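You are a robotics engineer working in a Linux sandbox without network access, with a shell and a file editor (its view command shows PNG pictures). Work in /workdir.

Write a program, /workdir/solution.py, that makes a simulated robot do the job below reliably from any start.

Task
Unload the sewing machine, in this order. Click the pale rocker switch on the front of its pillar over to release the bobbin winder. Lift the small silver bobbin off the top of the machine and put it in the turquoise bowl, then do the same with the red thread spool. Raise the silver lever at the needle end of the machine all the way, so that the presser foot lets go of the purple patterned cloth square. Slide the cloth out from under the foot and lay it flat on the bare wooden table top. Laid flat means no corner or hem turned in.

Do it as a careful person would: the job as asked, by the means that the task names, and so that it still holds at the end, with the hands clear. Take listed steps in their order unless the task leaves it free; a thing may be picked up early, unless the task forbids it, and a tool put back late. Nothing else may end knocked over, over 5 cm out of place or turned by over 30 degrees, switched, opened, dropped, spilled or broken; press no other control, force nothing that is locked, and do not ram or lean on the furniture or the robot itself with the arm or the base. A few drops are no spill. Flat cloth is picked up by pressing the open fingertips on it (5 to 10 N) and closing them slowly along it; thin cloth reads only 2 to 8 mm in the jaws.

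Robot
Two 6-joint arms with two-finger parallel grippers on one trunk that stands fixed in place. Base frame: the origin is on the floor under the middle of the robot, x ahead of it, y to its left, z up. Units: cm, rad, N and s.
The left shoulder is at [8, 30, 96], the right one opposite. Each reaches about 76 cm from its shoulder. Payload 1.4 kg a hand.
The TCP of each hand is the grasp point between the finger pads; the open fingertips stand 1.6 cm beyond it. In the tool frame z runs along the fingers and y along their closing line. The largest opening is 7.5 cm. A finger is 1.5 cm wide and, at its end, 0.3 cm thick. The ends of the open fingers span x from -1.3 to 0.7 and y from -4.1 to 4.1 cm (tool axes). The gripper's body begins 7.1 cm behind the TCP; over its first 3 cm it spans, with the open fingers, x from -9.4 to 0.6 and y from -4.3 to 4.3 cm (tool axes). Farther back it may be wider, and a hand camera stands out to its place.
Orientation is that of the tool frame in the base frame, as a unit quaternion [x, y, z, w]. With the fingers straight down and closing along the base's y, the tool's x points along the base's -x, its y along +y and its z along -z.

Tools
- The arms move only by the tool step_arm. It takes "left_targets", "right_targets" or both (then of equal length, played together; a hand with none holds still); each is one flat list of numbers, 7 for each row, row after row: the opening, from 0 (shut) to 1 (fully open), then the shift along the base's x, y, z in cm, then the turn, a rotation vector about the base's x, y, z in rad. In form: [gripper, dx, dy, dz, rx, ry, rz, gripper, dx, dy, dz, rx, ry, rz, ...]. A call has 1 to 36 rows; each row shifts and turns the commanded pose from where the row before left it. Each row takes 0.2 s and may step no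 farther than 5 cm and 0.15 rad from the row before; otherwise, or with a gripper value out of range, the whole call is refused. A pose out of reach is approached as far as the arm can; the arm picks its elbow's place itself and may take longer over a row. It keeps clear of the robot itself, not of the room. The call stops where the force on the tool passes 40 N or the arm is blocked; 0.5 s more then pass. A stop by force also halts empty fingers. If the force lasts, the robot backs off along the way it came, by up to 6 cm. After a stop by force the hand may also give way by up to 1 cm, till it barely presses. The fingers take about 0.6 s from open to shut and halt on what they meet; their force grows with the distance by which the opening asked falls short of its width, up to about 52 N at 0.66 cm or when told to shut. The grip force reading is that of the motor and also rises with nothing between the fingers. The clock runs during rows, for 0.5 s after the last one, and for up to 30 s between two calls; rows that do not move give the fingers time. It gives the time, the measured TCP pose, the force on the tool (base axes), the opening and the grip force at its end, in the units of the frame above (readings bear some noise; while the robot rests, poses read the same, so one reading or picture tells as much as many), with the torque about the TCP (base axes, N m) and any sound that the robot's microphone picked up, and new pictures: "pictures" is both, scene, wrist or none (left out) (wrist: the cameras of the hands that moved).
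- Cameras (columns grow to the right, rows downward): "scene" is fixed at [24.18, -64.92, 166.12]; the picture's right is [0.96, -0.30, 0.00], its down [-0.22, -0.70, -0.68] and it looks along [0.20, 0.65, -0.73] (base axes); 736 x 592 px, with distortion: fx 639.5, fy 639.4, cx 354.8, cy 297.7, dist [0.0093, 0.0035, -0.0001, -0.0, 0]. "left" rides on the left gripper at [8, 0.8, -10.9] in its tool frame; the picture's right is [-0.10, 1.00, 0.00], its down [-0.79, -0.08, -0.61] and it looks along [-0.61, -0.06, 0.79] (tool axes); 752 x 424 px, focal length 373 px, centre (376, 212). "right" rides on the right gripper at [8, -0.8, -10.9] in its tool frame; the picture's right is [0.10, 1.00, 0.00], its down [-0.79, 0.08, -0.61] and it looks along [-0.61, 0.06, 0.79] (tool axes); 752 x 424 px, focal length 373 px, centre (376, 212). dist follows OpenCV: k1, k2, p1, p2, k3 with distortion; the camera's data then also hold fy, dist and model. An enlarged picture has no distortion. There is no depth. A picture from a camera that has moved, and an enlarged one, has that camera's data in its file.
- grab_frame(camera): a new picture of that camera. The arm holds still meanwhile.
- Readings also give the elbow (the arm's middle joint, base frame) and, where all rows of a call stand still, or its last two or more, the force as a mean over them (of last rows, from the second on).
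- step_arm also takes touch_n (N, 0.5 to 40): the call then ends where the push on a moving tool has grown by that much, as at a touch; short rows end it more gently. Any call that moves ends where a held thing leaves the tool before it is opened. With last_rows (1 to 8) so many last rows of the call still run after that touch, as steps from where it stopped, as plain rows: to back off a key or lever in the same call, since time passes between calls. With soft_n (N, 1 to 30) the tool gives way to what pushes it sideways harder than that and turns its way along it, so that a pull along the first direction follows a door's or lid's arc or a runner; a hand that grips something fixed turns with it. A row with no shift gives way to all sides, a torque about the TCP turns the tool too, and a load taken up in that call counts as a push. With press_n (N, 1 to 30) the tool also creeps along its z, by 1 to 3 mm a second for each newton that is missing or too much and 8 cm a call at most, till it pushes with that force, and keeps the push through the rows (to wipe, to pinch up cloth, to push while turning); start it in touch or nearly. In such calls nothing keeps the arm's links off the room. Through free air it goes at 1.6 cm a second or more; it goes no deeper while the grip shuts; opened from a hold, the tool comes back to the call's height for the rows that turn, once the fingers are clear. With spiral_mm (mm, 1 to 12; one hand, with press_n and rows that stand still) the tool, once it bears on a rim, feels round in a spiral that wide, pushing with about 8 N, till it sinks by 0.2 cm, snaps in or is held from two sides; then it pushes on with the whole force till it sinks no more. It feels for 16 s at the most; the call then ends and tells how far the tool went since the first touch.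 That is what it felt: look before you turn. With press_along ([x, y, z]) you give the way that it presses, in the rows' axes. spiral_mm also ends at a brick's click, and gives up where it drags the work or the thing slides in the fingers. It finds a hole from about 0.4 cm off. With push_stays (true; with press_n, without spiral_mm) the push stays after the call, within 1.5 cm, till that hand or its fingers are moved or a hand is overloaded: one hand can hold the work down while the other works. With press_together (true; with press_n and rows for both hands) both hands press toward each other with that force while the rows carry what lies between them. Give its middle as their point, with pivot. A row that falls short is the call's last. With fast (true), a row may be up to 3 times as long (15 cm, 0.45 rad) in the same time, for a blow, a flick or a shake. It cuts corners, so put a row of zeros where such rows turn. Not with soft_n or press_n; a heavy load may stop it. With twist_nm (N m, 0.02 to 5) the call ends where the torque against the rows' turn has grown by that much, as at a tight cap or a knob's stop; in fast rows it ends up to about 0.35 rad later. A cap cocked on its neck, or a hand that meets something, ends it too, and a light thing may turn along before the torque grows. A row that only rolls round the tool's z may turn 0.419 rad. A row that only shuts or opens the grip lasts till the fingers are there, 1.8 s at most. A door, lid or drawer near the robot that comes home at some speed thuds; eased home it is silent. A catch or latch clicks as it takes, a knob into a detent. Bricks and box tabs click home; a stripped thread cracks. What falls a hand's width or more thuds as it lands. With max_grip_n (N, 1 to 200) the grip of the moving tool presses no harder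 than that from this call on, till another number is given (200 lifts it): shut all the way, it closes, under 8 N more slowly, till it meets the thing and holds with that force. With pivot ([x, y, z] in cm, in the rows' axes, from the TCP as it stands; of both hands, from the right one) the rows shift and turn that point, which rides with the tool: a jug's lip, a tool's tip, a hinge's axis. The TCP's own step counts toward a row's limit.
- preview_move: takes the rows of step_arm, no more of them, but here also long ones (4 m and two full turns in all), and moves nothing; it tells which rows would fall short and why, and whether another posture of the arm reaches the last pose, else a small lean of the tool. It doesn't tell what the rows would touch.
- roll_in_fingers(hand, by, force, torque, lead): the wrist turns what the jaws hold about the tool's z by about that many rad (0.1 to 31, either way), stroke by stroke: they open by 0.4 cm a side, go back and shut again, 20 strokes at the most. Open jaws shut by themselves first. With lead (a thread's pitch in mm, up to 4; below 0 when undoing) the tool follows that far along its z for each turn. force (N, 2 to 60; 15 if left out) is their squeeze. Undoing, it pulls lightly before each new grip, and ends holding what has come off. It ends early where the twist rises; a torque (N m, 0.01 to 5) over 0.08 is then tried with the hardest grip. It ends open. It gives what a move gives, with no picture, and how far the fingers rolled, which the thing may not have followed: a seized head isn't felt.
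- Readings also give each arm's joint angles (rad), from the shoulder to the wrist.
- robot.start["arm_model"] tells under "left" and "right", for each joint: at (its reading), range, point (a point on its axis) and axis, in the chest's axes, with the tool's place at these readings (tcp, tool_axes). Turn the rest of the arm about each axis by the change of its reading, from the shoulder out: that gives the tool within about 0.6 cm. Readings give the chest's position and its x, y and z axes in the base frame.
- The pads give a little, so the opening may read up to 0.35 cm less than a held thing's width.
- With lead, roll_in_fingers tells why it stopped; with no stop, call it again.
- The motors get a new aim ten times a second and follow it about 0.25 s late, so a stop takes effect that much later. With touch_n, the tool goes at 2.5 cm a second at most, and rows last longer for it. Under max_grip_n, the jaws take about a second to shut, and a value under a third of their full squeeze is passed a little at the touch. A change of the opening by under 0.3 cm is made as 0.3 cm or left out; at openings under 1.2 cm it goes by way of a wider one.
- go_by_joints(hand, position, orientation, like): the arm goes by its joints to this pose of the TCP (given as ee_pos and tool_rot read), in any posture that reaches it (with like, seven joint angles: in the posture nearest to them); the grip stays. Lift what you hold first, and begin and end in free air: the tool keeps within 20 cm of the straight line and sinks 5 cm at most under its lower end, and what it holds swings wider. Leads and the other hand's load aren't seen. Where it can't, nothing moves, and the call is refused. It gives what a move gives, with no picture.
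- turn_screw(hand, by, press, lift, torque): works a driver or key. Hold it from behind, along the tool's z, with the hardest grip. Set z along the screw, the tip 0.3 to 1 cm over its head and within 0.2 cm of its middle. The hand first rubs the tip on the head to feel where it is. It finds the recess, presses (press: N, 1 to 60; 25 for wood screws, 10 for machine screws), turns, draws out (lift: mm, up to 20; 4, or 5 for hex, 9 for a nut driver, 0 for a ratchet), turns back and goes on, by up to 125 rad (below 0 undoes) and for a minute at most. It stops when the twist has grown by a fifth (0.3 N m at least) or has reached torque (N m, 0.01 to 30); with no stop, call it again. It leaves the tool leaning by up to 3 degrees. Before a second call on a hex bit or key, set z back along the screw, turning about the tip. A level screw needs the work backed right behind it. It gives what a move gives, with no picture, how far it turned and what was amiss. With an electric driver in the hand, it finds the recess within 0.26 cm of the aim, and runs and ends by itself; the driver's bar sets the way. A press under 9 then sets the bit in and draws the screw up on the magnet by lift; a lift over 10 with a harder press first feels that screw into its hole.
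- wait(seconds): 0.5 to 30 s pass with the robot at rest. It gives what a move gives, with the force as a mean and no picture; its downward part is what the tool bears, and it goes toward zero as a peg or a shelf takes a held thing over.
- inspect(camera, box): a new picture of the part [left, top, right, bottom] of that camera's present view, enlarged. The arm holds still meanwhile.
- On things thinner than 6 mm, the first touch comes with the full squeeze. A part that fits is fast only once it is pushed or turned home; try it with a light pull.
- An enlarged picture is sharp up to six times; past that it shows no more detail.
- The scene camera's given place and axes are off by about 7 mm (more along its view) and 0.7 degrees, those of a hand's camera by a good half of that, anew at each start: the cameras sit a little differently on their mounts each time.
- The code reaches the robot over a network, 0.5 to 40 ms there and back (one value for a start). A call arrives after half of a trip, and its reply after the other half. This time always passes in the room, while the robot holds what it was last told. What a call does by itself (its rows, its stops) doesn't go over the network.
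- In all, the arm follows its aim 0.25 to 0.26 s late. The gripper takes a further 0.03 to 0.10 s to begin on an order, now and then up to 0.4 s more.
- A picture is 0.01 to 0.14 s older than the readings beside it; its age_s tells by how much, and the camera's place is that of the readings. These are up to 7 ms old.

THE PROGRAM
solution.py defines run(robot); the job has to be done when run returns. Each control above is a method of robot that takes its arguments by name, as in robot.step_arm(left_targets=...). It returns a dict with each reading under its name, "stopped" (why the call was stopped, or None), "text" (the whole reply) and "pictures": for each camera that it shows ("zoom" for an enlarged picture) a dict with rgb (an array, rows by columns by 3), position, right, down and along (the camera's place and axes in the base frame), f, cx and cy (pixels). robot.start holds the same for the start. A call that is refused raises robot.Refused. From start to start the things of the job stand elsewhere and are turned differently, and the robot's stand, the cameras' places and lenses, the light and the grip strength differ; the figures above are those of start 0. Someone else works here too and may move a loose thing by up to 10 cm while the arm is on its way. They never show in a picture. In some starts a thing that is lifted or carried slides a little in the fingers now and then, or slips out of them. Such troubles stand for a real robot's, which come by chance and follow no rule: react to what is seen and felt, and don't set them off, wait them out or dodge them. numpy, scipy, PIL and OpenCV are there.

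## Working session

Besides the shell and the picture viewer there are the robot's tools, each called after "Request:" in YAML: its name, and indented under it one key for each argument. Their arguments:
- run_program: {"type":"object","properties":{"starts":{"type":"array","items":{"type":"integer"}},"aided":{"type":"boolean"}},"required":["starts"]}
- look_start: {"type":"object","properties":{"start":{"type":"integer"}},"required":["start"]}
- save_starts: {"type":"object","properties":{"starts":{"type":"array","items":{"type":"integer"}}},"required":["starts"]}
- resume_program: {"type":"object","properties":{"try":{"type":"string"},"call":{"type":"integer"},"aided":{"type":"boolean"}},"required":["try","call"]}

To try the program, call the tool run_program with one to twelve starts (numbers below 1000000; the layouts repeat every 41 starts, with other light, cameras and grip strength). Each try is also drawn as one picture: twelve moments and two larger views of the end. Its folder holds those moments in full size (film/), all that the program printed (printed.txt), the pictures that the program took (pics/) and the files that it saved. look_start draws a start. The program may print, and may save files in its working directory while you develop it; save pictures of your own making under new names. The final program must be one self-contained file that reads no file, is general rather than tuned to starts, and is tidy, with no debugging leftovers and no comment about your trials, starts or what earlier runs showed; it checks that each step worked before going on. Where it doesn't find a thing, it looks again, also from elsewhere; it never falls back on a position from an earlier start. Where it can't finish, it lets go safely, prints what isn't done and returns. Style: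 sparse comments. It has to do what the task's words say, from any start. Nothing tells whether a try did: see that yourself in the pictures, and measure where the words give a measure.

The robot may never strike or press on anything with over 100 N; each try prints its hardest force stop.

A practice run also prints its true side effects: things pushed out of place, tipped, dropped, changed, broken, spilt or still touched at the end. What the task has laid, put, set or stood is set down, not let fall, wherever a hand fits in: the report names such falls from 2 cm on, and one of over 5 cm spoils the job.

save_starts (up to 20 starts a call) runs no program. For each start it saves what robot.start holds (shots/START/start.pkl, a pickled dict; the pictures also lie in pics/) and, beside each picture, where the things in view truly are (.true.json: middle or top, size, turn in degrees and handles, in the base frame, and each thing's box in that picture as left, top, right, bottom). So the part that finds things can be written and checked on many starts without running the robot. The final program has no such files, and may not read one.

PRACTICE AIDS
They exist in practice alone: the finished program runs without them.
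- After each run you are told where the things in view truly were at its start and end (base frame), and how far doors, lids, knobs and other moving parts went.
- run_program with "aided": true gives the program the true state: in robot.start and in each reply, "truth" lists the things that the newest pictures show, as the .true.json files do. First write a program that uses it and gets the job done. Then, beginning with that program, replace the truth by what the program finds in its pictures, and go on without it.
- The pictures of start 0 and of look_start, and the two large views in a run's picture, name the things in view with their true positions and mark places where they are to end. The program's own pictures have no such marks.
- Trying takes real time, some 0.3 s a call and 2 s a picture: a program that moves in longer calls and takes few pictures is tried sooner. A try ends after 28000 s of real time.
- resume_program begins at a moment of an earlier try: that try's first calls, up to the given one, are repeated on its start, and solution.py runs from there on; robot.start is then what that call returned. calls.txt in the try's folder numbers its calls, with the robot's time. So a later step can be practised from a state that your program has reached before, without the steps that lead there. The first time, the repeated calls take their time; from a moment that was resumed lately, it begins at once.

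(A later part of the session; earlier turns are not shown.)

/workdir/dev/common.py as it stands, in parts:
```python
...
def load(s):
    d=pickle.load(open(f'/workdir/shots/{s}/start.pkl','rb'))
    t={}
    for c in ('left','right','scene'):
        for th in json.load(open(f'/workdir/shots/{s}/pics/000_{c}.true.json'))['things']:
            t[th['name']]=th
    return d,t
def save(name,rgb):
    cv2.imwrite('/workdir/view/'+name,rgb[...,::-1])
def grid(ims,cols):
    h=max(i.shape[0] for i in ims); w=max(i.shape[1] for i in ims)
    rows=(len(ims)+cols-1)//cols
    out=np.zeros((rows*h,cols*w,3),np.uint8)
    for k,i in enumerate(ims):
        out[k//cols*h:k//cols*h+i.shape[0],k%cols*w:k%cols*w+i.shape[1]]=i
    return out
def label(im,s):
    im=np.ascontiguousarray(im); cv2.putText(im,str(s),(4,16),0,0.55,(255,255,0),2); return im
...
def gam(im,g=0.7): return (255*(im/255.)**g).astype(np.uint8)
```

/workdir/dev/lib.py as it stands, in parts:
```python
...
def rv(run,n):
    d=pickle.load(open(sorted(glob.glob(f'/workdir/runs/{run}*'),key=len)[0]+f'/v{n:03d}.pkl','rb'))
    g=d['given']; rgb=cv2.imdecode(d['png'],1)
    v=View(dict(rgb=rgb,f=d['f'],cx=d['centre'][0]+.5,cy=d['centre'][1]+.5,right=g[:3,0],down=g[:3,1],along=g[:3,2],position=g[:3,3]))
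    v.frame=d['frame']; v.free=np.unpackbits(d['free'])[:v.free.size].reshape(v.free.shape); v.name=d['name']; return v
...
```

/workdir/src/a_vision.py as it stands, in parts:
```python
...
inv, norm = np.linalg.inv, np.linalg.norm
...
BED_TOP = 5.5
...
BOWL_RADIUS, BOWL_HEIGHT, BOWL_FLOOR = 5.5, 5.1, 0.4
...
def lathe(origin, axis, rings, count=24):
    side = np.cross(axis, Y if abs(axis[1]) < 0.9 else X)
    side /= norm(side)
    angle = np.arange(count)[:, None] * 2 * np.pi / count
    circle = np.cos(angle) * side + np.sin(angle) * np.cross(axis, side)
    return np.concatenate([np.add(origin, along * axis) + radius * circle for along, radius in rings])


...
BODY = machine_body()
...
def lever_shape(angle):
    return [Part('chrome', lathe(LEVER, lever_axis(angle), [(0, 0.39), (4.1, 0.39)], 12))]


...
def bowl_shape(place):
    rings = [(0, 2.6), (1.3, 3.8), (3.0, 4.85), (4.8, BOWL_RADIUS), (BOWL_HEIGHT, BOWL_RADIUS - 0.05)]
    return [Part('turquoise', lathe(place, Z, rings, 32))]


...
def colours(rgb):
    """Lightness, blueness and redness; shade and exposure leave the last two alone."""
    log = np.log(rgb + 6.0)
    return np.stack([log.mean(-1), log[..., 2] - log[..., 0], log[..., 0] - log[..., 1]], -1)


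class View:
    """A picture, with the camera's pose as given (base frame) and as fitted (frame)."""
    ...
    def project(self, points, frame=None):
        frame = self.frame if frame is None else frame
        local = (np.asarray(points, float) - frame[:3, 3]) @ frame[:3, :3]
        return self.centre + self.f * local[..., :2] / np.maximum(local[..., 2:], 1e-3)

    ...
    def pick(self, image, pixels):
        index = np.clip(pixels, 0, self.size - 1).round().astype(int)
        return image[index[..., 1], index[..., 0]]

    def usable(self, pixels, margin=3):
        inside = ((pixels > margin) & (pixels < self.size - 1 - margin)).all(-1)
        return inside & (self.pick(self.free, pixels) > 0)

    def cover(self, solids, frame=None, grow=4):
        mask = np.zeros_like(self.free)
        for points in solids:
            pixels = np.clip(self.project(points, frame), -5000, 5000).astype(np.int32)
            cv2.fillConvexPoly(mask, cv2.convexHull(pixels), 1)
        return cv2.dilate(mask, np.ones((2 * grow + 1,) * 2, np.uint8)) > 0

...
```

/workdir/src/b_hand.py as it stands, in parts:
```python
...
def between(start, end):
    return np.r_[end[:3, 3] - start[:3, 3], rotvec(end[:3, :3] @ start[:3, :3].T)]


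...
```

```bash
cd /workdir; cat src/c_job.py
```

```text
# ----------------------------------------------------------------- the job

REST = {'left': pose(facing(-80, 70), [27, 34, 106]), 'right': pose(facing(-130, 70), [26, -50, 104])}


class Bobbin:
    name, width, opening, within, below, ahead = 'bobbin', 2.0, 3.6, 0.2, 1.5, 0.0
    grasp, on_tool = BOBBIN_CUP + Z * 0.35, np.array([0.7, 0, 0.3])
    held = box([-0.2, -1.2, -1], [1.8, 1.2, 1.6])
    truth = 'bobbin'  #DEV


class Spool:
    name, width, opening, within, below, ahead = 'spool', 2.85, 5.5, 0.35, 2.7, -0.4
    grasp, on_tool = SPOOL_CUP + Z * 0.8, np.array([0.7, 0, 0.2])
    held = box([-2.2, -1.7, -1.6], [3.2, 1.7, 2])
    truth = 'red thread spool'  #DEV


class Job:
    def __init__(self, robot):
        self.robot = robot
        self.left, self.right = Hand(robot, 'left'), Hand(robot, 'right')
        self.tilt, self.lever, self.on_top = ROCKER_TILT, LEVER_DOWN, {'spool', 'bobbin'}
        self.bowl, self.cloth, self.pinches, self.strokes = None, FOOT, 0, 0

    @property
    def parts(self):
        loose = spool_shape() * ('spool' in self.on_top) + bobbin_shape() * ('bobbin' in self.on_top)
        return BODY + rocker_shape(self.tilt) + lever_shape(self.lever) + loose

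    def scene(self):
        view = View(self.robot.grab_frame(camera='scene')['pictures']['scene'])
        view.free[view.cover(self.left.silhouette() + self.right.silhouette())] = 0
        return view

    def first_views(self):
        """Pictures of the room from one place after another, each with how far its camera may be tilted."""
        for hand in (self.left, self.right):
            hand.move(shift(Z * 11) @ hand.tool, REST[hand.side], within=1.5)
        self.right.calibrate()
        yield self.scene(), 0.8
        for swing in (-70, -110):
            self.right.move(pose(facing(swing, 70), [28, -20, 104]), within=1.5)
            yield self.scene(), 0.8
            yield self.right.picture(), 2.5

    def find_machine(self):
        best = 0.45
        for view, tilt in self.first_views():
            machine, support = find_machine(view, self.parts, tilt)
            dlog('machine', None if machine is None else machine[:3, 3], 'q', support)  #DEV
            dev_save(view, 'scene', self.parts if machine is not None else ())  #DEV
            if support > best:
                best, found, self.bowl = support, machine, find_bowl(view, self.parts)
            if best > 0.65:
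                break
        if best == 0.45:
            raise Unfinished('it is in none of the pictures')
        self.left.machine = self.right.machine = found
        return True

    def face_machine(self):
        def overview(swing, pitch):
            return [pose(facing(swing, pitch), [5, -19, 24])]
        self.right.move(*overview(*self.right.choose([(-15, 35), (-25, 35), (-15, 50), (0, 60)], overview)), within=1.5)

    def take_bearings(self):
        hand = self.right
        self.face_machine()
        hand.calibrate()
        if not hand.look(self.parts).fitted:
            return False
        self.before = self.survey()
        return self.bowl is not None

    def survey(self, held=()):
        """Pictures from above of the table round the machine; the bowl is placed anew by them."""
        hand, views = self.right, []
        if not held:
            hand.opening = FULL_WIDTH
        for point in ([22, -10, 0], [-20, -10, 0], [4, -14, 0]):
            swing = hand.bearing(point)
            hand.watch(point, 42, [(swing / 2, 100), (swing, 100), (swing / 2, 90)] + [(swing, pitch) for pitch in (90, 80, 70, 60)])
            views.append(hand.look(self.parts, held))
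            bowl = find_bowl(views[-1], self.parts)
            dlog('  bowl', bowl)  #DEV
            if bowl is not None:
                self.bowl = bowl
        return views

    def click_rocker(self):
        hand, face = self.right, ROCKER + [0, -0.8, 1.1]
        axes = facing(0.5 * hand.bearing(face), 0)
        far, near, through = (placed(axes, face - axes[:, 2] * gap, TIP) for gap in (4, 0.8, -0.4))
        if 'click' not in hand.heard:
            hand.opening = 0
            hand.move(shift([-2, -6, 1]) @ far, far)
            hand.look(self.parts)
            if not hand.guide(near, self.parts, 0.2):
                return False
            hand.travel(through, pace=0.4, free=False)
            for force in (4, 7, 10, 13, 17, 21, 26, 32):
                if 'click' in hand.heard or hand.lean(axes[:, 2] * force):
                    break
            hand.lean(np.zeros(3))
        hand.move(far)
        if 'click' in hand.heard:
            self.tilt = -ROCKER_TILT
        return self.tilt < 0

    def unload(self, thing):
        if not self.right.holding and not (self.lift_off if thing.name in self.on_top else self.pick_up)(thing):
            return False
        return self.put_in_bowl(thing)

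    def pick_up(self, thing):
        dev_truth(self, thing.truth, 'turquoise bowl')  #DEV
        dev_state(self, 'lost')  #DEV
        self.survey()
        raise Unfinished('lost')

    def lift_off(self, thing):
        hand = self.right

        def poses(swing, pitch, deep):
            axes, grasp = facing(swing, pitch), thing.grasp + Z * max(0, -0.012 * pitch)
            return [placed(axes, grasp + Z * up, thing.on_tool + Z * (deep + back)) for up, back in ((1, 7), (1, 3), (0.8, 0), (0, 0))]
        options = [(-20, 5, 0), (-28, 0, 0), (-28, -5, 0), (-30, -5, 0.4), (-32, -10, 0.4), (-32, -10, 0.7), (-32, -15, 0.8)]
        far, near, above, around = poses(*hand.choose(options, poses, 0.17))
        hand.opening = thing.opening
        hand.move(shift([0, -5, 0]) @ far, far, within=1.0)
        hand.look(self.parts)
        if not (hand.guide(near, self.parts, 0.3) and hand.guide(above, self.parts, 0.25)):
            hand.move(far)
            return False
        for _ in range(4):
            hand.guide(around, self.parts, thing.within)
            width = hand.grip(0, max_grip_n=25)
            if abs(width - thing.width) < 0.35:
                break
            hand.grip(thing.opening)
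            around = shift(Z * (0.2 if width > thing.width else -0.2)) @ around
        else:
            hand.move(above, far)
            return False
        hand.holding = 0.5
        dev_state(self, 'gripped')  #DEV
        for force in (2, 4, 6, 8, 11, 15, 20):
            hand.lean(Z * force, steady=force > 2)
            if hand.tool[2, 3] > around[2, 3] + 2.2:
                break
        hand.unwind()
        self.on_top.discard(thing.name)
        dev_truth(self, thing.truth)  #DEV
        hand.travel(pose(facing(-20, 10), [around[0, 3] - 3, -11, 30]))
        return True

    def put_in_bowl(self, thing):
        hand, held = self.right, [thing.held]

        def poses(swing, pitch):
            axes, ahead = facing(swing, pitch), facing(swing, 0)[:, 2]
            return [pose(axes, self.bowl + Z * up - ahead * back)
                    for up, back in ((BOWL_HEIGHT + 6, 3), (BOWL_HEIGHT + 2.5, 0), (BOWL_FLOOR + thing.below, -thing.ahead))]
        swing = hand.bearing(self.bowl)
        angles = hand.choose([(swing, 70), (swing, 60), (swing, 50), (swing, 45)], poses)
        hand.move(poses(*angles)[0], within=1.5)
        for stage in range(3):
            if stage:
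                hand.travel(poses(*angles)[stage], pace=1.5, free=stage == 1)
            view, last = hand.look(self.parts, held, bowl_shape(self.bowl)), self.bowl
            bowl = find_bowl(view, self.parts) if stage < 2 else None
            dlog('  bowl', bowl)  #DEV
            self.bowl = last if bowl is None else bowl
            if norm(self.bowl - last) > 2 or not shows_bowl(view, self.bowl):
                hand.travel(shift(Z * max(1, BOWL_HEIGHT + 6 - hand.tool[2, 3])) @ hand.tool)
                if bowl is None:
                    self.survey(held)
                return False
        hand.release(thing.width + 1.2)
        hand.move(*poses(*angles)[1::-1], within=1.5)
        view = hand.look(self.parts, (), bowl_shape(self.bowl))
        dlog('  bowl after', find_bowl(view, self.parts))  #DEV
        dev_truth(self, thing.truth, 'turquoise bowl')  #DEV
        return True

    def raise_lever(self):
        """Grip the rod from the front left, clear of the tension knob, and roll it up to its stop."""
        hand = self.right

        def holding(ahead, angle, back=0.0):
            across = np.cross(ahead, lever_axis(angle))
            across /= norm(across)
            return placed(np.c_[np.cross(across, ahead), across, ahead], LEVER + 3.4 * lever_axis(angle), Z * (0.6 + back))

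        def poses(swing, pitch):
            ahead = facing(swing, pitch)[:, 2]
            return [holding(ahead, *place) for place in ((self.lever, 6), (self.lever, 2.5), (self.lever, 0), (-4, 0), (0, 5))]
        far, near, around, _, _ = poses(*hand.choose([(-38, 3), (-38, 0), (-35, 5), (-35, 0)], poses, 0.12))
        hand.opening = 3.0
        if norm(hand.error(far)[0]) > 10:
            hand.travel(pose(facing(-25, 25, 20), [-12, -18, 19]), shift([0, -4, 2]) @ far)
        hand.move(far, within=1.0)
        hand.look(self.parts)
        hand.guide(near, self.parts, 0.3)
        hand.guide(around, self.parts, 0.25)
        held, angle = abs(hand.grip(0, max_grip_n=40) - LEVER_THICK) < 0.35, self.lever
        dev_state(self, 'lever gripped')  #DEV
        for step in ([max(self.lever - 4, 4)] + [4] * 8) * held:
            stopped = hand.travel(*[holding(around[:3, 2], angle - part * step) for part in (0.25, 0.5, 0.75, 1)], pace=0.8, free=False)
            angle, before = np.degrees(np.arctan(-hand.tool[0, 1] / hand.tool[2, 1])), angle
            held = hand.width > 0.5
            dlog('   angle', angle, 'M', hand.machine[:3, :3].T @ hand.reply['right_moment'])  #DEV
            if stopped or not held or angle > before - (2.5 if angle < -1.5 else 1.3):
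                break
        hand.grip(3.0)
        if held and angle < 8:
            hand.travel(shift(Z * 1.3) @ holding(around[:3, 2], 0), pace=0.5, free=False)
            hand.lean(Z * 3)
            hand.lean(np.zeros(3))
            angle = 0
        self.lever = np.clip(angle, 0, LEVER_DOWN)
        hand.travel(shift(Z * 0.5) @ holding(around[:3, 2], self.lever, 5), pace=1.5)
        self.lever = find_lever(hand.look(self.parts), self.lever)
        dlog('  LEVER', self.lever)  #DEV
        dev_truth(self, 'presser foot lever', 'presser foot')  #DEV
        if self.lever == 0:
            self.park(hand)
        return self.lever == 0

    def park(self, hand):
        tool = hand.tool
        hand.move(pose(facing(-25, 35), [tool[0, 3], tool[1, 3] - 8, 24]), hand.placing(REST[hand.side]), within=1.5)

    def see_cloth(self):
        """Points all over the cloth, seen whole from above."""
        hand = self.left
        hand.opening = FULL_WIDTH
        for swing, elsewhere in ((-30, [-24, -4, 2]), (-10, [-36, -8, 0]), (-45, FOOT), (0, [-24, -12, 0]), (-20, FOOT), (-30, FOOT)):
            hand.watch(self.cloth, 36, [(swing + more, pitch) for pitch in (85, 75, 65) for more in (0, -15)])
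            if len(hand.shots) < 4:
                hand.calibrate()
                hand.grip(FULL_WIDTH)
            view = hand.look(self.parts)
            cloth = find_cloth(view) if view.fitted else None
            watched, self.cloth = self.cloth, elsewhere if cloth is None else cloth.mean(0)
            if cloth is not None and norm(self.cloth - watched) < 5:
                c = corners_of(cloth)  #DEV
                dev_save(view, 'cloth', marks=np.r_[c, [pinch_spot(cloth)]])  #DEV
                dlog('  CLOTH', c.round(1).tolist(), 'sides', norm(c - np.roll(c, 1, 0), axis=1), 'spot', pinch_spot(cloth))  #DEV
                return cloth
        raise Unfinished('the cloth is not to be seen')

    def lay_cloth(self):
        if not self.left.shots:
            self.left.calibrate()
        cloth = self.see_cloth()
        dev_truth(self, 'unsewn pot holder')  #DEV
        if BODY[1].distance(cloth * [1, 1, 0] + Z * 2).min() < 0.8:
            self.draw_cloth(cloth)
        elif lies_flat(cloth):
            hand = self.left
            hand.move(hand.placing(REST[hand.side]), within=1.5)
            return True
        else:
            self.stroke_cloth(cloth)
        return False

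    def touch_cloth(self, axes, spot):
        """Set the fingertips on the cloth; tells whether they were seen to get there."""
        hand = self.left
        hand.move(placed(axes, spot + Z * 4 - axes[:, 2] * 5, TOE), placed(axes, spot + Z * 2 - axes[:, 2] * 2, TOE))
        hand.look(self.parts)
        hand.guide(placed(axes, spot + Z, TOE), self.parts, 0.3, 3)
        if norm(hand.error(placed(axes, spot + Z, TOE))[0]) > 0.8:
            return False
        hand.travel(placed(axes, spot, TOE), free=False)
        return True

    def draw_cloth(self, cloth):
        """Pinch the front left corner and draw the cloth down onto the table, that corner first."""
        hand, spot = self.left, pinch_spot(cloth)
        hand.opening = 4.0
        start = hand.choose([(-50, pitch) for pitch in ((50, 40, 35, 30, 25, 22) if spot[2] > 4 else (58, 65, 75, 50))],
                            lambda *angles: [placed(facing(*angles), spot, TOE)], 0.12, OBSTACLES[2:])
        goal = np.array([np.clip(spot[0] - 6, -41, -37), -7, 0])

        def path(*end):
            for way, turned in ((0.33, 0.15), (0.55, 0.55), (0.76, 0.85), (1, 1)):
                place = spot + way * (goal - spot)
                place[2] = np.interp(place[0], [goal[0], -32, -27, -22.5], [0.9, 1.8, 4.0, 6.5])
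                yield placed(facing(*np.add(start, turned * np.subtract(end, start))), place, TOE)
        end = hand.choose([(swing, pitch) for swing in (-75, -65, -50) for pitch in (58, 65, 75, 85)],
                          lambda *angles: list(path(*angles)))
        self.pinches += 1
        held = self.touch_cloth(facing(*start), spot) and hand.pinch(min(7 + self.pinches, 10)) > 0.1
        dev_state(self, 'pinched')  #DEV
        for target in path(*end):
            if not held or hand.travel(target, pace=1.0, free=False):
                break
            held, self.cloth = hand.width > 0.1, cloth.mean(0) + apply(target, TOE) - spot
            dev_cloth(self)  #DEV
        else:
            hand.smooth(3.5)
        hand.release(4.5)
        hand.travel(shift([-3, -2, 4]) @ hand.tool)

    def stroke_cloth(self, cloth):
        """Stroke the short corner outward, or every third time the one opposite."""
        hand = self.left
        self.strokes += 1
        corner = true_diagonal(cloth)[self.strokes % 3 == 0]
        spot = cloth[np.argmin(norm(cloth - corner, axis=1) + 3 * np.maximum(0, 1.6 - depth_inside(cloth)))]
        goal = corner + (spot - corner) / norm(spot - corner) * (1 if self.strokes % 3 else -2)
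        goal[:2] = np.minimum(goal[:2], [-24.5, 3.5])
        dlog('  STROKE', spot, goal)  #DEV
        hand.opening = 1.5
        angles = hand.choose([(swing, pitch) for pitch in (80, 70, 60) for swing in (-45, -70, -20, 10)],
                             lambda *angles: [placed(facing(*angles), end, TOE) for end in (spot, goal)], 0.15, OBSTACLES)
        if self.touch_cloth(facing(*angles), spot) and not hand.lean(-Z * 5):
            hand.travel(shift(goal - spot) @ hand.tool, pace=0.6, free=False)
            dev_cloth(self)  #DEV
            hand.lean(np.zeros(3))
        hand.travel(shift(Z * 5) @ hand.tool)

    def persist(self, step, *args):
        """Try a step again until it has been seen to work."""
        for _ in range(6):
            try:
                if step(*args):
                    return
                dlog('RETRY')  #DEV
            except Slipped:
                dlog('SLIPPED')  #DEV
                continue
            except Blocked:
                dlog('BLOCKED')  #DEV
                for hand in (self.left, self.right):
                    if hand.reply['stopped']:
                        hand.back_off()
        raise Unfinished('it failed again and again')


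def run(robot):
    job = Job(robot)
    steps = [('find the sewing machine', job.find_machine),
             ('find the bowl', job.take_bearings),
             ('click the rocker switch', job.click_rocker),
             ('put the bobbin in the bowl', job.unload, Bobbin),
             ('put the spool in the bowl', job.unload, Spool),
             ('raise the lever', job.raise_lever),
             ('lay the cloth on the table', job.lay_cloth)]
    steps = steps[dev_start(job):]  #DEV
    try:
        while steps:
            job.persist(*steps[0][1:])
            steps.pop(0)
            dev_state(job, str(7 - len(steps)))  #DEV
    except (Unfinished, robot.Refused) as reason:
        print('Could not %s: %s.' % (steps[0][0], reason))
        print('Not done: %s.' % ', '.join(step[0] for step in steps))
```

```bash
cd /workdir; cat src/z_dev.py; echo ------; cat dev/x9.py; echo ------; cat dev/lib.py; echo -----; cat dev/res.sh dev/var.sh; echo ----; cat dev/reach.py
```

```text
import time, os
DEV = dict(n=0, log=open('dev.txt', 'w'), views=[], robot=None)
np.set_printoptions(precision=2, suppress=True, linewidth=200)


def dlog(*a):
    print(*a, file=DEV['log'], flush=True)


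def dev_step(hand, steps, options):
    r = hand.reply
    total = np.sum(steps, 0)
    sound = [l for l in r['text'].splitlines() if 'sound' in l.lower() or 'hear' in l.lower()]
    t = hand.tool
    dlog('t%.1f' % r['time'], hand.side[0], len(steps), 'd', total[:3], '%.0f' % np.degrees(norm(total[3:])), {k: np.round(v, 1).tolist() for k, v in options.items()} or '', '->', t[:3, 3],
         'pitch %.0f' % np.degrees(-np.arcsin(t[2, 2])), 'w', hand.width, 'g', r[hand.side + '_finger_force'], 'F', hand.machine[:3, :3].T @ r[hand.side + '_contact_force'], r['stopped'] or '', *sound)
    more = [l for l in r['text'].splitlines() if not l.startswith(('left_', 'right_', 'chest', 'time', 'right joints', 'left joints', 'heard', 'stopped', 'stops so far'))]
    if more:
        dlog('   TEXT', more)


def dev_save(view, name, parts=(), frame=None, marks=()):
    DEV['n'] += 1
    im = np.ascontiguousarray((255 * (view.raw / 255.) ** 0.75).astype(np.uint8))
    if len(parts):
        for p in Edges(view, view.frame if frame is None else frame, parts, (), 4).pixels:
            cv2.circle(im, tuple(p.round().astype(int)), 0, (0, 255, 0), -1)
    for p in marks:
        cv2.circle(im, tuple(np.clip(view.project(p), -999, 9999).round().astype(int)), 3, (255, 255, 0), 1)
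    if view.size[0] == 752:
        im = np.ascontiguousarray(im[::-1, ::-1])
    cv2.putText(im, '%d %s' % (DEV['n'], name), (4, 16), 0, 0.55, (255, 255, 0), 2)
    cv2.imwrite('v%03d.jpg' % DEV['n'], im[..., ::-1], [1, 92])
    with open('v%03d.pkl' % DEV['n'], 'wb') as f:
        pickle.dump(dict(png=cv2.imencode('.png', view.raw)[1], f=view.f, centre=view.centre, given=view.given, frame=view.frame, free=np.packbits(view.free), name=name), f)
    return DEV['n']


def dev_look(hand, view, parts, support, before):
    n = dev_save(view, 'q%.2f' % support, parts)
    dlog('  look v%d q %.2f' % (n, support), 'moved', hand.tool[:3, 3] - before[:3, 3], 'joints', np.degrees(hand.faults[:6]).round(1), 'at', hand.tool[:3, 3])


def dev_mount(hand, shots, mount, support):
    for view, parts in shots:
        n = dev_save(view, 'mount %.2f' % support, parts, mount)
    o = offset(mount, hand.given_mount, hand.given_mount[:3, 3])
    dlog('  mount v%d q %.2f' % (n, support), o[:3], np.degrees(o[3:]))


def dev_truth(job, *names):
    if 'truth' not in job.robot.start and BLOB is None:
        return
    r = job.robot.grab_frame(camera='scene')
    dev_save(View(r['pictures']['scene']), 'scene')
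    t = r.get('truth')
    if not t:
        return
    t = {x['name']: x for x in (t if isinstance(t, list) else t['things'])}
    if 'sewing machine' in t:
        m = t['sewing machine']
        DEV['M'] = pose(turn(Z * np.radians(m['yaw'])), np.r_[m['centre'][:2], 76])
    M = DEV.get('M', job.right.machine)
    for name in names:
        for k, x in t.items():
            if name == k:
                dlog('  TRUTH', k, apply(inv(M), x['centre']), {a: x[a] for a in ('now', 'tilt', 'lies_open', 'top_z') if a in x}, apply(inv(M), x['own_corners']).round(1).tolist() if 'own_corners' in x else '')


def dev_pack(v):
    return dict(jpg=cv2.imencode('.png', v.raw)[1], f=v.f, centre=v.centre, given=v.given, frame=v.frame, free=np.packbits(v.free))


def dev_unpack(d):
    g = d['given']
    v = View(dict(rgb=cv2.imdecode(d['jpg'], 1), f=d['f'], cx=d['centre'][0] + .5, cy=d['centre'][1] + .5, right=g[:3, 0], down=g[:3, 1], along=g[:3, 2], position=g[:3, 3]))
    v.frame, v.free = d['frame'], np.unpackbits(d['free'])[:v.free.size].reshape(v.free.shape)
    return v


def dev_state(job, name):
    if name.isdigit():
        DEV['step'] = int(name)
    hands = {h.side: {k: v for k, v in h.__dict__.items() if k not in ('robot', 'reply', 'arm', 'shots')} for h in (job.left, job.right)}
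    arms = {h.side: h.arm.__dict__ for h in (job.left, job.right)}
    rest = {k: v for k, v in job.__dict__.items() if k not in ('robot', 'left', 'right', 'before') and not isinstance(v, (View, Hand))}
    before = [dev_pack(v) for v in getattr(job, 'before', [])]
    DEV['states'] = DEV.get('states', 0) + 1
    name = name if not os.path.exists('state_%s.pkl' % name) else '%s%d' % (name, DEV['states'])
    pickle.dump(dict(hands=hands, arms=arms, rest=rest, M=DEV.get('M'), step=DEV.get('step', 0), before=before), open('state_%s.pkl' % name, 'wb'))
    dlog('=== STATE', name, 'time', job.right.reply['time'], job.left.reply['time'])


BLOB = None


def dev_start(job):
    if BLOB is None:
        return 0
    import base64
    s = pickle.loads(base64.b64decode(BLOB))
    job.__dict__.update(s['rest'])
    job.before = [dev_unpack(d) for d in s['before']]
    for side in ('left', 'right'):
        h = getattr(job, side)
        h.__dict__.update(s['hands'][side])
        h.arm.__dict__.update(s['arms'][side])
    if s['M'] is not None:
        DEV['M'] = s['M']
    DEV['step'] = s['step']
    return s['step']


class Hand(Hand):
    def __init__(self, robot, side):
        if BLOB is None:
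            return super().__init__(robot, side)
        self.robot, self.arm, self.reply, self.shots = robot, Arm.__new__(Arm), dict(time=0, stopped=None), []


def dev_cloth(job):
    pass
------
DROPS = [(6, -12, 30), (4, -14, 20)]
#VAR
def run(robot):
    job = Job(robot)
    dev_start(job)
    hand = job.right
    for thing, at in zip((Bobbin, Spool), DROPS):
        job.lift_off(thing)
        hand.travel(pose(facing(-20, 10 if at[2] > 22 else 45), at))
        hand.release(thing.width + 1.5)
        robot.wait(seconds=3)
        hand.travel(pose(facing(-20, 30), [5, -16, 30]))
        dev_state(job, 'lost_' + thing.name)
        views = job.survey()
        dlog('SURVEY', thing.name, DEV['n'])
        dev_truth(job, 'bobbin', 'red thread spool')
        job.face_machine()
------
import sys,glob,time; sys.path.insert(0,'/workdir/dev')
from common import *
exec(''.join(l for f in sorted(glob.glob('/workdir/src/[a-y]_*.py')) for l in open(f) if not (l.rstrip().endswith('#DEV') and ('dlog' in l or 'dev_' in l))))
np.set_printoptions(precision=2,suppress=True,linewidth=200)
def rv(run,n):
    d=pickle.load(open(sorted(glob.glob(f'/workdir/runs/{run}*'),key=len)[0]+f'/v{n:03d}.pkl','rb'))
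    g=d['given']; rgb=cv2.imdecode(d['png'],1)
    v=View(dict(rgb=rgb,f=d['f'],cx=d['centre'][0]+.5,cy=d['centre'][1]+.5,right=g[:3,0],down=g[:3,1],along=g[:3,2],position=g[:3,3]))
    v.frame=d['frame']; v.free=np.unpackbits(d['free'])[:v.free.size].reshape(v.free.shape); v.name=d['name']; return v
def draw(v,parts,frame=None,z=1,crop=None,name='',others=()):
    im=cv2.resize(gam(v.raw,0.75),None,fx=z,fy=z,interpolation=cv2.INTER_CUBIC)
    if len(parts):
        E=Edges(v,v.frame if frame is None else frame,parts,others,4)
        if len(E):
            m,s=E.match(3)
            for p,a,b in zip(E.pixels,m,s): cv2.circle(im,tuple(((p+.5)*z-.5).round().astype(int)),1,(0,255,0) if abs(a)<1.5 and b>0.3 else (255,0,255),-1)
    if v.size[0]==752: im=im[::-1,::-1]
    if crop: im=im[int(crop[1]*z):int(crop[3]*z),int(crop[0]*z):int(crop[2]*z)]
    return label(im,name)
-----
#!/bin/bash
# res.sh RUN STATE [xN] : build for resuming, print the call number
cd /workdir
python3 build.py dev dev/${3:-x0}.py runs/$1/state_$2.pkl
t=$(grep -a "=== STATE $2 time" runs/$1/dev.txt | tail -1 | awk '{print ($(NF-1)>$NF)?$(NF-1):$NF}')
grep -a -A2 " $t s" runs/$1/calls.txt
#!/bin/bash
# var.sh RUN STATE xN 'python line'
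cd /workdir
python3 - "$3" "$4" <<'P'
import sys
t=open('dev/%s.py'%sys.argv[1]).read().replace('#VAR',sys.argv[2])
open('dev/xv.py','w').write(t)
P
bash dev/res.sh $1 $2 xv | head -2
----
import sys; sys.path.insert(0,'/workdir/dev')
from common import *
exec(open('/workdir/src/a_vision.py').read()+open('/workdir/src/b_hand.py').read())
import types
def hands(s):
    d,t=load(s); o,yaw=mframe(t); r=types.SimpleNamespace(start=d)
    H={k:Hand(r,k) for k in('left','right')}
    for h in H.values(): h.machine=pose(turn(Z*yaw),np.r_[o,76])
    return H
LAY=[0,1,4,6,8,27,40,23,30]
if __name__=='__main__':
    import time
    print(facing(0,90).round(2), facing(-90,90).round(2))
    for s in LAY:
        h=hands(s)['right']; t0=time.time()
        print('layout',s,'bobbin; rows pitch -5..15, cols swing -40..10')
        for p in (-5,0,5,10,15):
            print(p,' '.join('%5.2f'%h.slack(placed(facing(a,p),BOBBIN_CUP+Z*0.25,(0.7,0,0.3))) for a in (-40,-30,-20,-10,0,10)))
    print(time.time()-t0)
```

```bash
cd /workdir; ls runs | tail -8; ls runs/039* | head -40; cat dev/common.py | head -60; cat dev/sheet.py; python3 dev/sheet.py 039_start102 7,8,9 2 1
```

```text
037_start105
037_start106
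037_start107
037_start108
037_start109
038_start103
039_start102
040_start104
calls.txt
dev.txt
film
film.png
pics
printed.txt
solution.py
state_gripped.pkl
state_gripped3.pkl
state_lost_bobbin.pkl
state_lost_spool.pkl
v001.jpg
v001.pkl
v002.jpg
v002.pkl
v003.jpg
v003.pkl
v004.jpg
v004.pkl
v005.jpg
v005.pkl
v006.jpg
v006.pkl
v007.jpg
v007.pkl
v008.jpg
v008.pkl
v009.jpg
v009.pkl
v010.jpg
v010.pkl
v011.jpg
v011.pkl
v012.jpg
v012.pkl
v013.jpg
v013.pkl
v014.jpg
v014.pkl
v015.jpg
import pickle, json, numpy as np, cv2
def load(s):
    d=pickle.load(open(f'/workdir/shots/{s}/start.pkl','rb'))
    t={}
    for c in ('left','right','scene'):
        for th in json.load(open(f'/workdir/shots/{s}/pics/000_{c}.true.json'))['things']:
            t[th['name']]=th
    return d,t
def save(name,rgb):
    cv2.imwrite('/workdir/view/'+name,rgb[...,::-1])
def grid(ims,cols):
    h=max(i.shape[0] for i in ims); w=max(i.shape[1] for i in ims)
    rows=(len(ims)+cols-1)//cols
    out=np.zeros((rows*h,cols*w,3),np.uint8)
    for k,i in enumerate(ims):
        out[k//cols*h:k//cols*h+i.shape[0],k%cols*w:k%cols*w+i.shape[1]]=i
    return out
def label(im,s):
    im=np.ascontiguousarray(im); cv2.putText(im,str(s),(4,16),0,0.55,(255,255,0),2); return im
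def mframe(t):
    """machine origin (x,y) and yaw from truth"""
    c=t['bobbin winder clutch'] if 'bobbin winder clutch' in t else None
    sp=t.get('red thread spool')
    if 'sewing machine' in t: m=t['sewing machine']; return np.array(m['centre'][:2]),np.radians(m['yaw'])
    if 'mending table' in t:
        tb=t['mending table']; yaw=np.radians(tb['yaw']); u=np.array([np.cos(yaw),np.sin(yaw)]); v=np.array([-u[1],u[0]])
        return np.array(tb['top'][:2])+36*u-0.9*v,yaw
def tom(p,o,yaw):
    u=np.array([np.cos(yaw),np.sin(yaw)]); v=np.array([-u[1],u[0]]); d=np.array(p[:2])-o
    return np.round([d@u,d@v,p[2]],1).tolist()
def proj(pic,P):
    d=np.atleast_2d(P)-pic['position']; z=d@pic['along']
    return np.c_[pic['cx']+pic['f']*(d@pic['right'])/z,pic['cy']+pic['f']*(d@pic['down'])/z]
def gam(im,g=0.7): return (255*(im/255.)**g).astype(np.uint8)
import sys,glob,cv2,numpy as np
run=sys.argv[1]; ids=[]
for a in sys.argv[2].split(','):
    ids+=list(range(int(a.split('-')[0]),int(a.split('-')[1])+1)) if '-' in a else [int(a)]
cols=int(sys.argv[3]) if len(sys.argv)>3 else 3
sc=float(sys.argv[4]) if len(sys.argv)>4 else 0.66
d=sorted(glob.glob(f'/workdir/runs/{run}*'),key=len)[0]
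ims=[cv2.imread(f'{d}/v{i:03d}.jpg') for i in ids]
ims=[cv2.resize(i,None,fx=sc,fy=sc,interpolation=cv2.INTER_AREA) for i in ims if i is not None]
w=max(i.shape[1] for i in ims); rows=[]
for k in range(0,len(ims),cols):
    h=max(i.shape[0] for i in ims[k:k+cols]); r=np.zeros((h,w*cols,3),np.uint8)
    for j,i in enumerate(ims[k:k+cols]): r[:i.shape[0],j*w:j*w+i.shape[1]]=i
    rows.append(r)
cv2.imwrite('/workdir/view/a.png',np.concatenate(rows))
```

View /workdir/view/a.png

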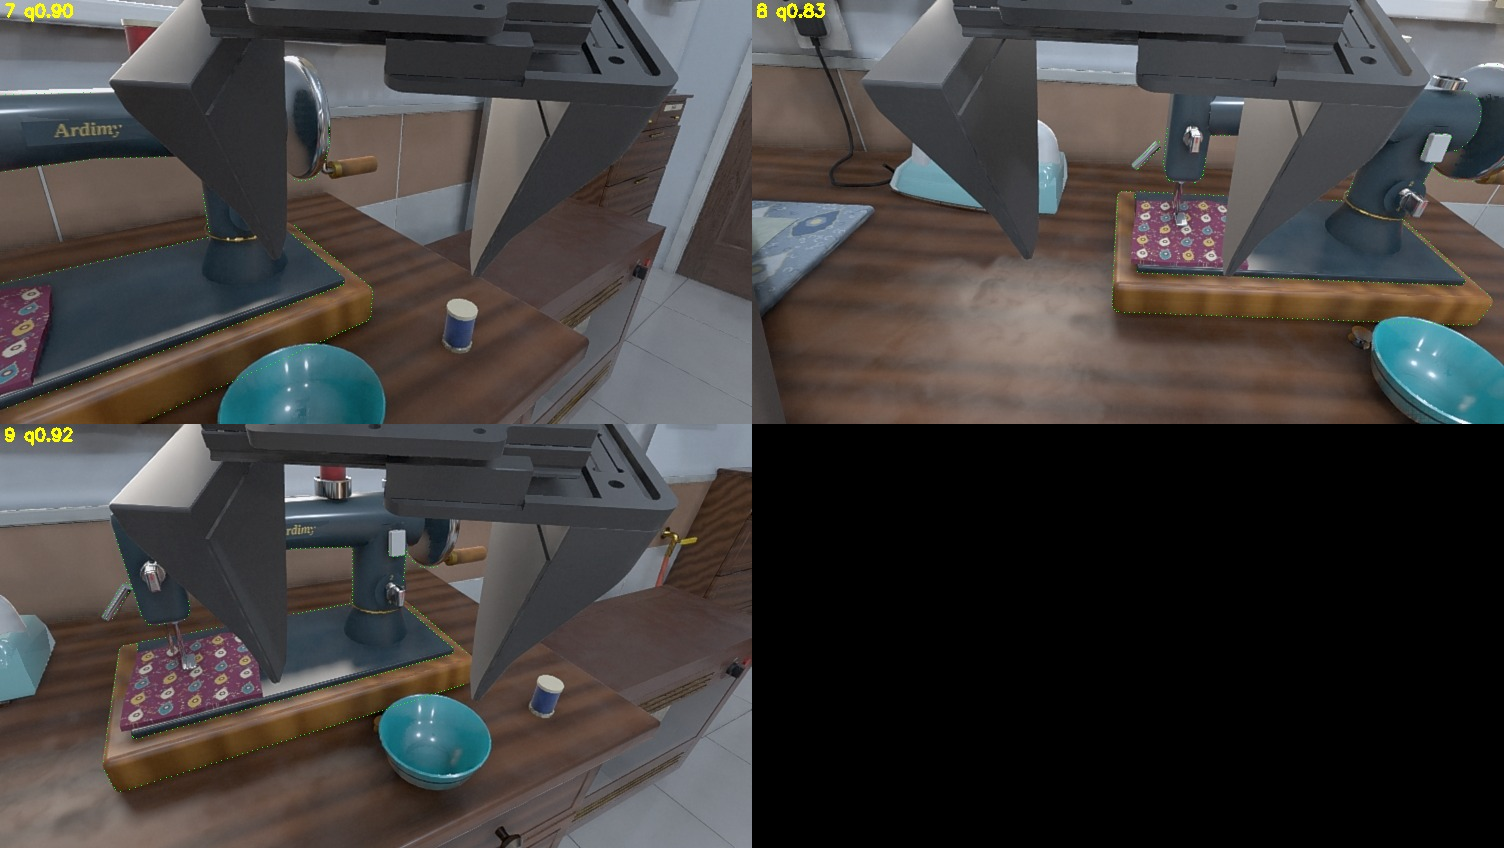

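```bash
cd /workdir; cat > dev/t27.py <<'E'
from lib import *
import re
ims=[]
for s in (100,101,102,104,105,106,107,108,109):
    L=open(f'/workdir/runs/037_start{s}/dev.txt',errors='ignore').read().splitlines()
    for i,l in enumerate(L):
        if 'bowl after' in l:
            n=int(re.search(r'look v(\d+)',L[i-1]).group(1))
            v=rv(f'037_start{s}',n)
            b=np.array([float(x) for x in re.findall(r'-?\d+\.?\d*',l.split('after')[1])]) if 'None' not in l else None
            if b is None: print(s,n,'none'); continue
            p=v.project(b+Z*2).round().astype(int)
            im=np.pad(gam(v.raw,0.75),((150,150),(150,150),(0,0)))[p[1]+30:p[1]+270,p[0]+30:p[0]+270][::-1,::-1]
            ims.append(label(im,f'{s} v{n}'))
save('a.png',grid(ims,6))
E
python3 dev/t27.py
```

```text
(no output)
```

View /workdir/view/a.png

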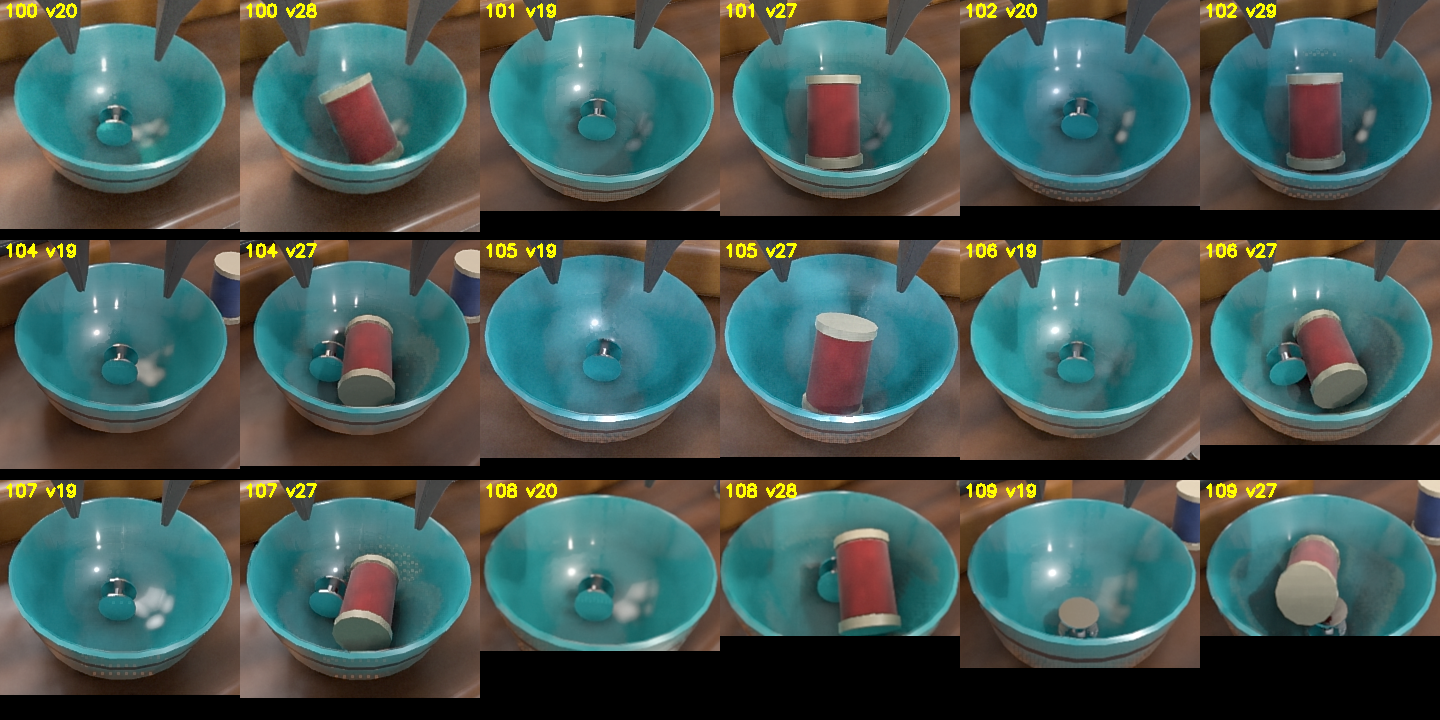

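```bash
cd /workdir; cat > dev/t28.py <<'E'
from lib import *
import re
def inner(v,b):
    return v.cover([lathe(b,Z,[(BOWL_HEIGHT,BOWL_RADIUS-0.9)])],grow=0)&(v.free>0)
def marks(v,b):
    tone=colours(v.rgb).astype(np.float32)
    size=int(1.2*v.f/norm(b-v.frame[:3,3]))|1
    k=cv2.getStructuringElement(cv2.MORPH_ELLIPSE,(size,size))
    light=np.log(v.rgb[...,1:].mean(-1)+6).astype(np.float32)
    med=np.log(cv2.medianBlur(v.rgb[...,1:].mean(-1).astype(np.uint8),2*size+1)+6.)
    m=inner(v,b)
    px=(norm(b-v.frame[:3,3])/v.f)**2
    d=(med-light)
    return d[m].max(), (d[m]>0.25).sum()*px, (tone[...,2][m]>0.5).sum()*px
for run in sorted(glob.glob('/workdir/runs/03[5-7]_*')):
    L=open(run+'/dev.txt',errors='ignore').read().splitlines()
    out=[];cnt=0
    for i,l in enumerate(L):
        if l.startswith('  bowl') and 'None' not in l and 'look v' in L[i-1]:
            n=int(re.search(r'look v(\d+)',L[i-1]).group(1))
            v=rv(run.split('/')[-1],n)
            b=np.array([float(x) for x in re.findall(r'-?\d+\.?\d*',l)])
            cnt+='after' in l
            out.append('%s%d:%.2f/%.2f/%.1f'%('A' if 'after' in l else '',cnt,*marks(v,b)))
    print(run[-12:],' '.join(out))
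E
python3 dev/t28.py | cut -c1-260
```

```text
s/035_start0 
s/036_start9 
037_start100 0:0.09/0.00/0.0 0:0.13/0.00/0.0 0:0.24/0.00/0.0 0:0.44/0.24/0.0 A1:0.75/2.18/0.0 1:0.74/2.41/0.0 1:0.40/0.69/0.0 A2:0.66/1.56/11.0
037_start101 0:0.09/0.00/0.0 0:0.18/0.00/0.0 0:0.30/0.07/0.0 0:0.37/0.21/0.0 A1:0.75/2.15/0.0 1:0.51/0.77/0.0 1:0.41/0.46/0.0 A2:0.68/2.13/12.6
037_start102 0:0.13/0.00/0.0 0:0.08/0.00/0.0 0:0.19/0.00/0.0 0:0.35/0.19/0.0 0:0.51/0.41/0.0 A1:0.68/2.18/0.0 1:0.54/0.83/0.0 1:0.66/0.91/0.0 A2:0.62/2.02/12.1
037_start103 0:0.08/0.00/0.0 0:0.14/0.00/0.0 0:0.22/0.00/0.0 0:0.31/0.14/0.0 A1:0.64/1.80/0.0 1:0.46/0.77/0.0 1:0.58/0.81/0.0 A2:0.71/2.22/12.5
037_start104 0:0.21/0.00/0.0 0:0.09/0.00/0.0 0:0.29/0.09/0.0 0:0.41/0.23/0.0 A1:0.68/2.23/0.0 1:0.71/0.87/0.0 1:0.48/0.59/0.0 A2:1.18/4.21/6.8
037_start105 0:0.12/0.00/0.0 0:0.21/0.00/0.0 0:0.29/0.02/0.0 0:0.18/0.00/0.0 A1:0.91/1.30/0.0 1:0.26/0.04/0.0 1:0.39/0.22/0.0 A2:0.80/2.24/9.7
037_start106 0:0.06/0.00/0.0 0:0.19/0.00/0.0 0:0.31/0.20/0.0 0:0.43/0.41/0.0 A1:0.72/2.73/0.0 1:0.57/1.53/0.0 1:0.51/0.86/0.0 A2:2.14/6.65/7.1
037_start107 0:0.21/0.00/0.0 0:0.11/0.00/0.0 0:0.39/0.16/0.0 0:0.51/0.52/0.0 A1:0.76/2.40/0.0 1:0.46/0.85/0.0 1:0.48/1.06/0.0 A2:1.58/4.11/6.8
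037_start108 0:0.11/0.00/0.0 0:0.09/0.00/0.0 0:0.24/0.00/0.0 0:0.35/0.15/0.0 A1:0.93/2.40/0.0 1:0.91/1.44/0.0 1:0.54/0.92/0.0 A2:0.63/4.39/12.6
037_start109 0:0.13/0.00/0.0 0:0.10/0.00/0.0 0:0.20/0.00/0.0 0:0.30/0.15/0.0 A1:0.64/0.48/0.0 1:0.61/0.67/0.0 A2:2.01/4.93/0.3
```

```bash
cd /workdir; cat >> dev/lib.py <<'E'
def unpack(d):
    g = d['given']
    v = View(dict(rgb=cv2.imdecode(d['jpg'], 1), f=d['f'], cx=d['centre'][0] + .5, cy=d['centre'][1] + .5, right=g[:3, 0], down=g[:3, 1], along=g[:3, 2], position=g[:3, 3]))
    v.frame, v.free = d['frame'], np.unpackbits(d['free'])[:v.free.size].reshape(v.free.shape)
    return v
def state(run,name):
    s=pickle.load(open(f'/workdir/runs/{run}/state_{name}.pkl','rb')); s['before']=[unpack(d) for d in s['before']]; return s
E
cat > dev/t29.py <<'E'
from lib import *
GRID=np.stack(np.meshgrid(np.arange(-40,36,0.1),np.arange(-24.5,26,0.1)),-1)
def level(p):
    a=np.abs(p)
    return np.where((a[...,0]<18.4)&(a[...,1]<8.45),BED_TOP,np.where((a[...,0]<21)&(a[...,1]<10.5),4.48,0))
PTS=np.dstack([GRID,level(GRID)+0.5])
def plan(view,hidden):
    px=view.project(PTS)
    seen=view.usable(px)&~view.pick(view.cover(hidden),px)
    im=cv2.remap(view.rgb,px.astype(np.float32),None,cv2.INTER_LINEAR)
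    return im,seen
def hp(im,seen):
    log=np.log(im+12).astype(np.float32); w=seen.astype(np.float32)[...,None]
    return log-cv2.GaussianBlur(log*w,(0,0),25)/(cv2.GaussianBlur(w,(0,0),25)[...,None]+1e-3)
out=[]
for run,src,ids in (('039_start102','037_start102',(7,8,9)),('040_start104','037_start104',(6,7,8))):
    s=state(src,'3'); bowl=s['rest']['bowl']
    hidden=[p.points for p in BODY[4:]+lever_shape(50)+bowl_shape(bowl)]
    for b,n in zip(s['before'],ids):
        a=rv(run,n)
        print(run,n,between(a.frame,b.frame))
        A,sa=plan(a,hidden);B,sb=plan(b,hidden); seen=sa&sb
        HA,HB=hp(A,seen),hp(B,seen); k=np.ones((7,7))
        d=np.maximum(HA-cv2.dilate(HB,k),cv2.erode(HB,k)-HA).max(-1).clip(0)*seen
        d=cv2.GaussianBlur(d,(0,0),6)
        i=np.unravel_index(d.argmax(),d.shape); print('   ',d.max(),PTS[i])
        out+= [label(cv2.resize(gam((x*seen[...,None]).astype(np.uint8))[::-1],None,fx=.6,fy=.6),n) for x in (B,A)]+[cv2.resize(np.dstack([(d*2000).clip(0,255).astype(np.uint8)[::-1]]*3),None,fx=.6,fy=.6)]
save('a.png',grid(out,3))
E
python3 dev/t29.py
```

```text
039_start102 7 [ 0.05 -0.37 -0.07  0.01  0.    0.01]
    0.014325533 [23.1  3.9  0.5]
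039_start102 8 [ 0.27 -0.15 -0.37 -0.    0.01  0.01]
    0.28552225 [  5.8 -12.7   0.5]
039_start102 9 [ 0.01  0.13  0.13  0.    0.   -0.  ]
    0.07744576 [  4.9 -12.2   0.5]
040_start104 6 [0.12 0.04 0.16 0.01 0.   0.02]
    0.018515272 [22.8 10.8  0.5]
040_start104 7 [-0.11 -0.2   0.04  0.   -0.01 -0.01]
    0.019944133 [-21.6   0.9   0.5]
040_start104 8 [ 0.   -0.02  0.05  0.01 -0.   -0.  ]
    0.5013409 [  7.5 -24.5   0.5]
```

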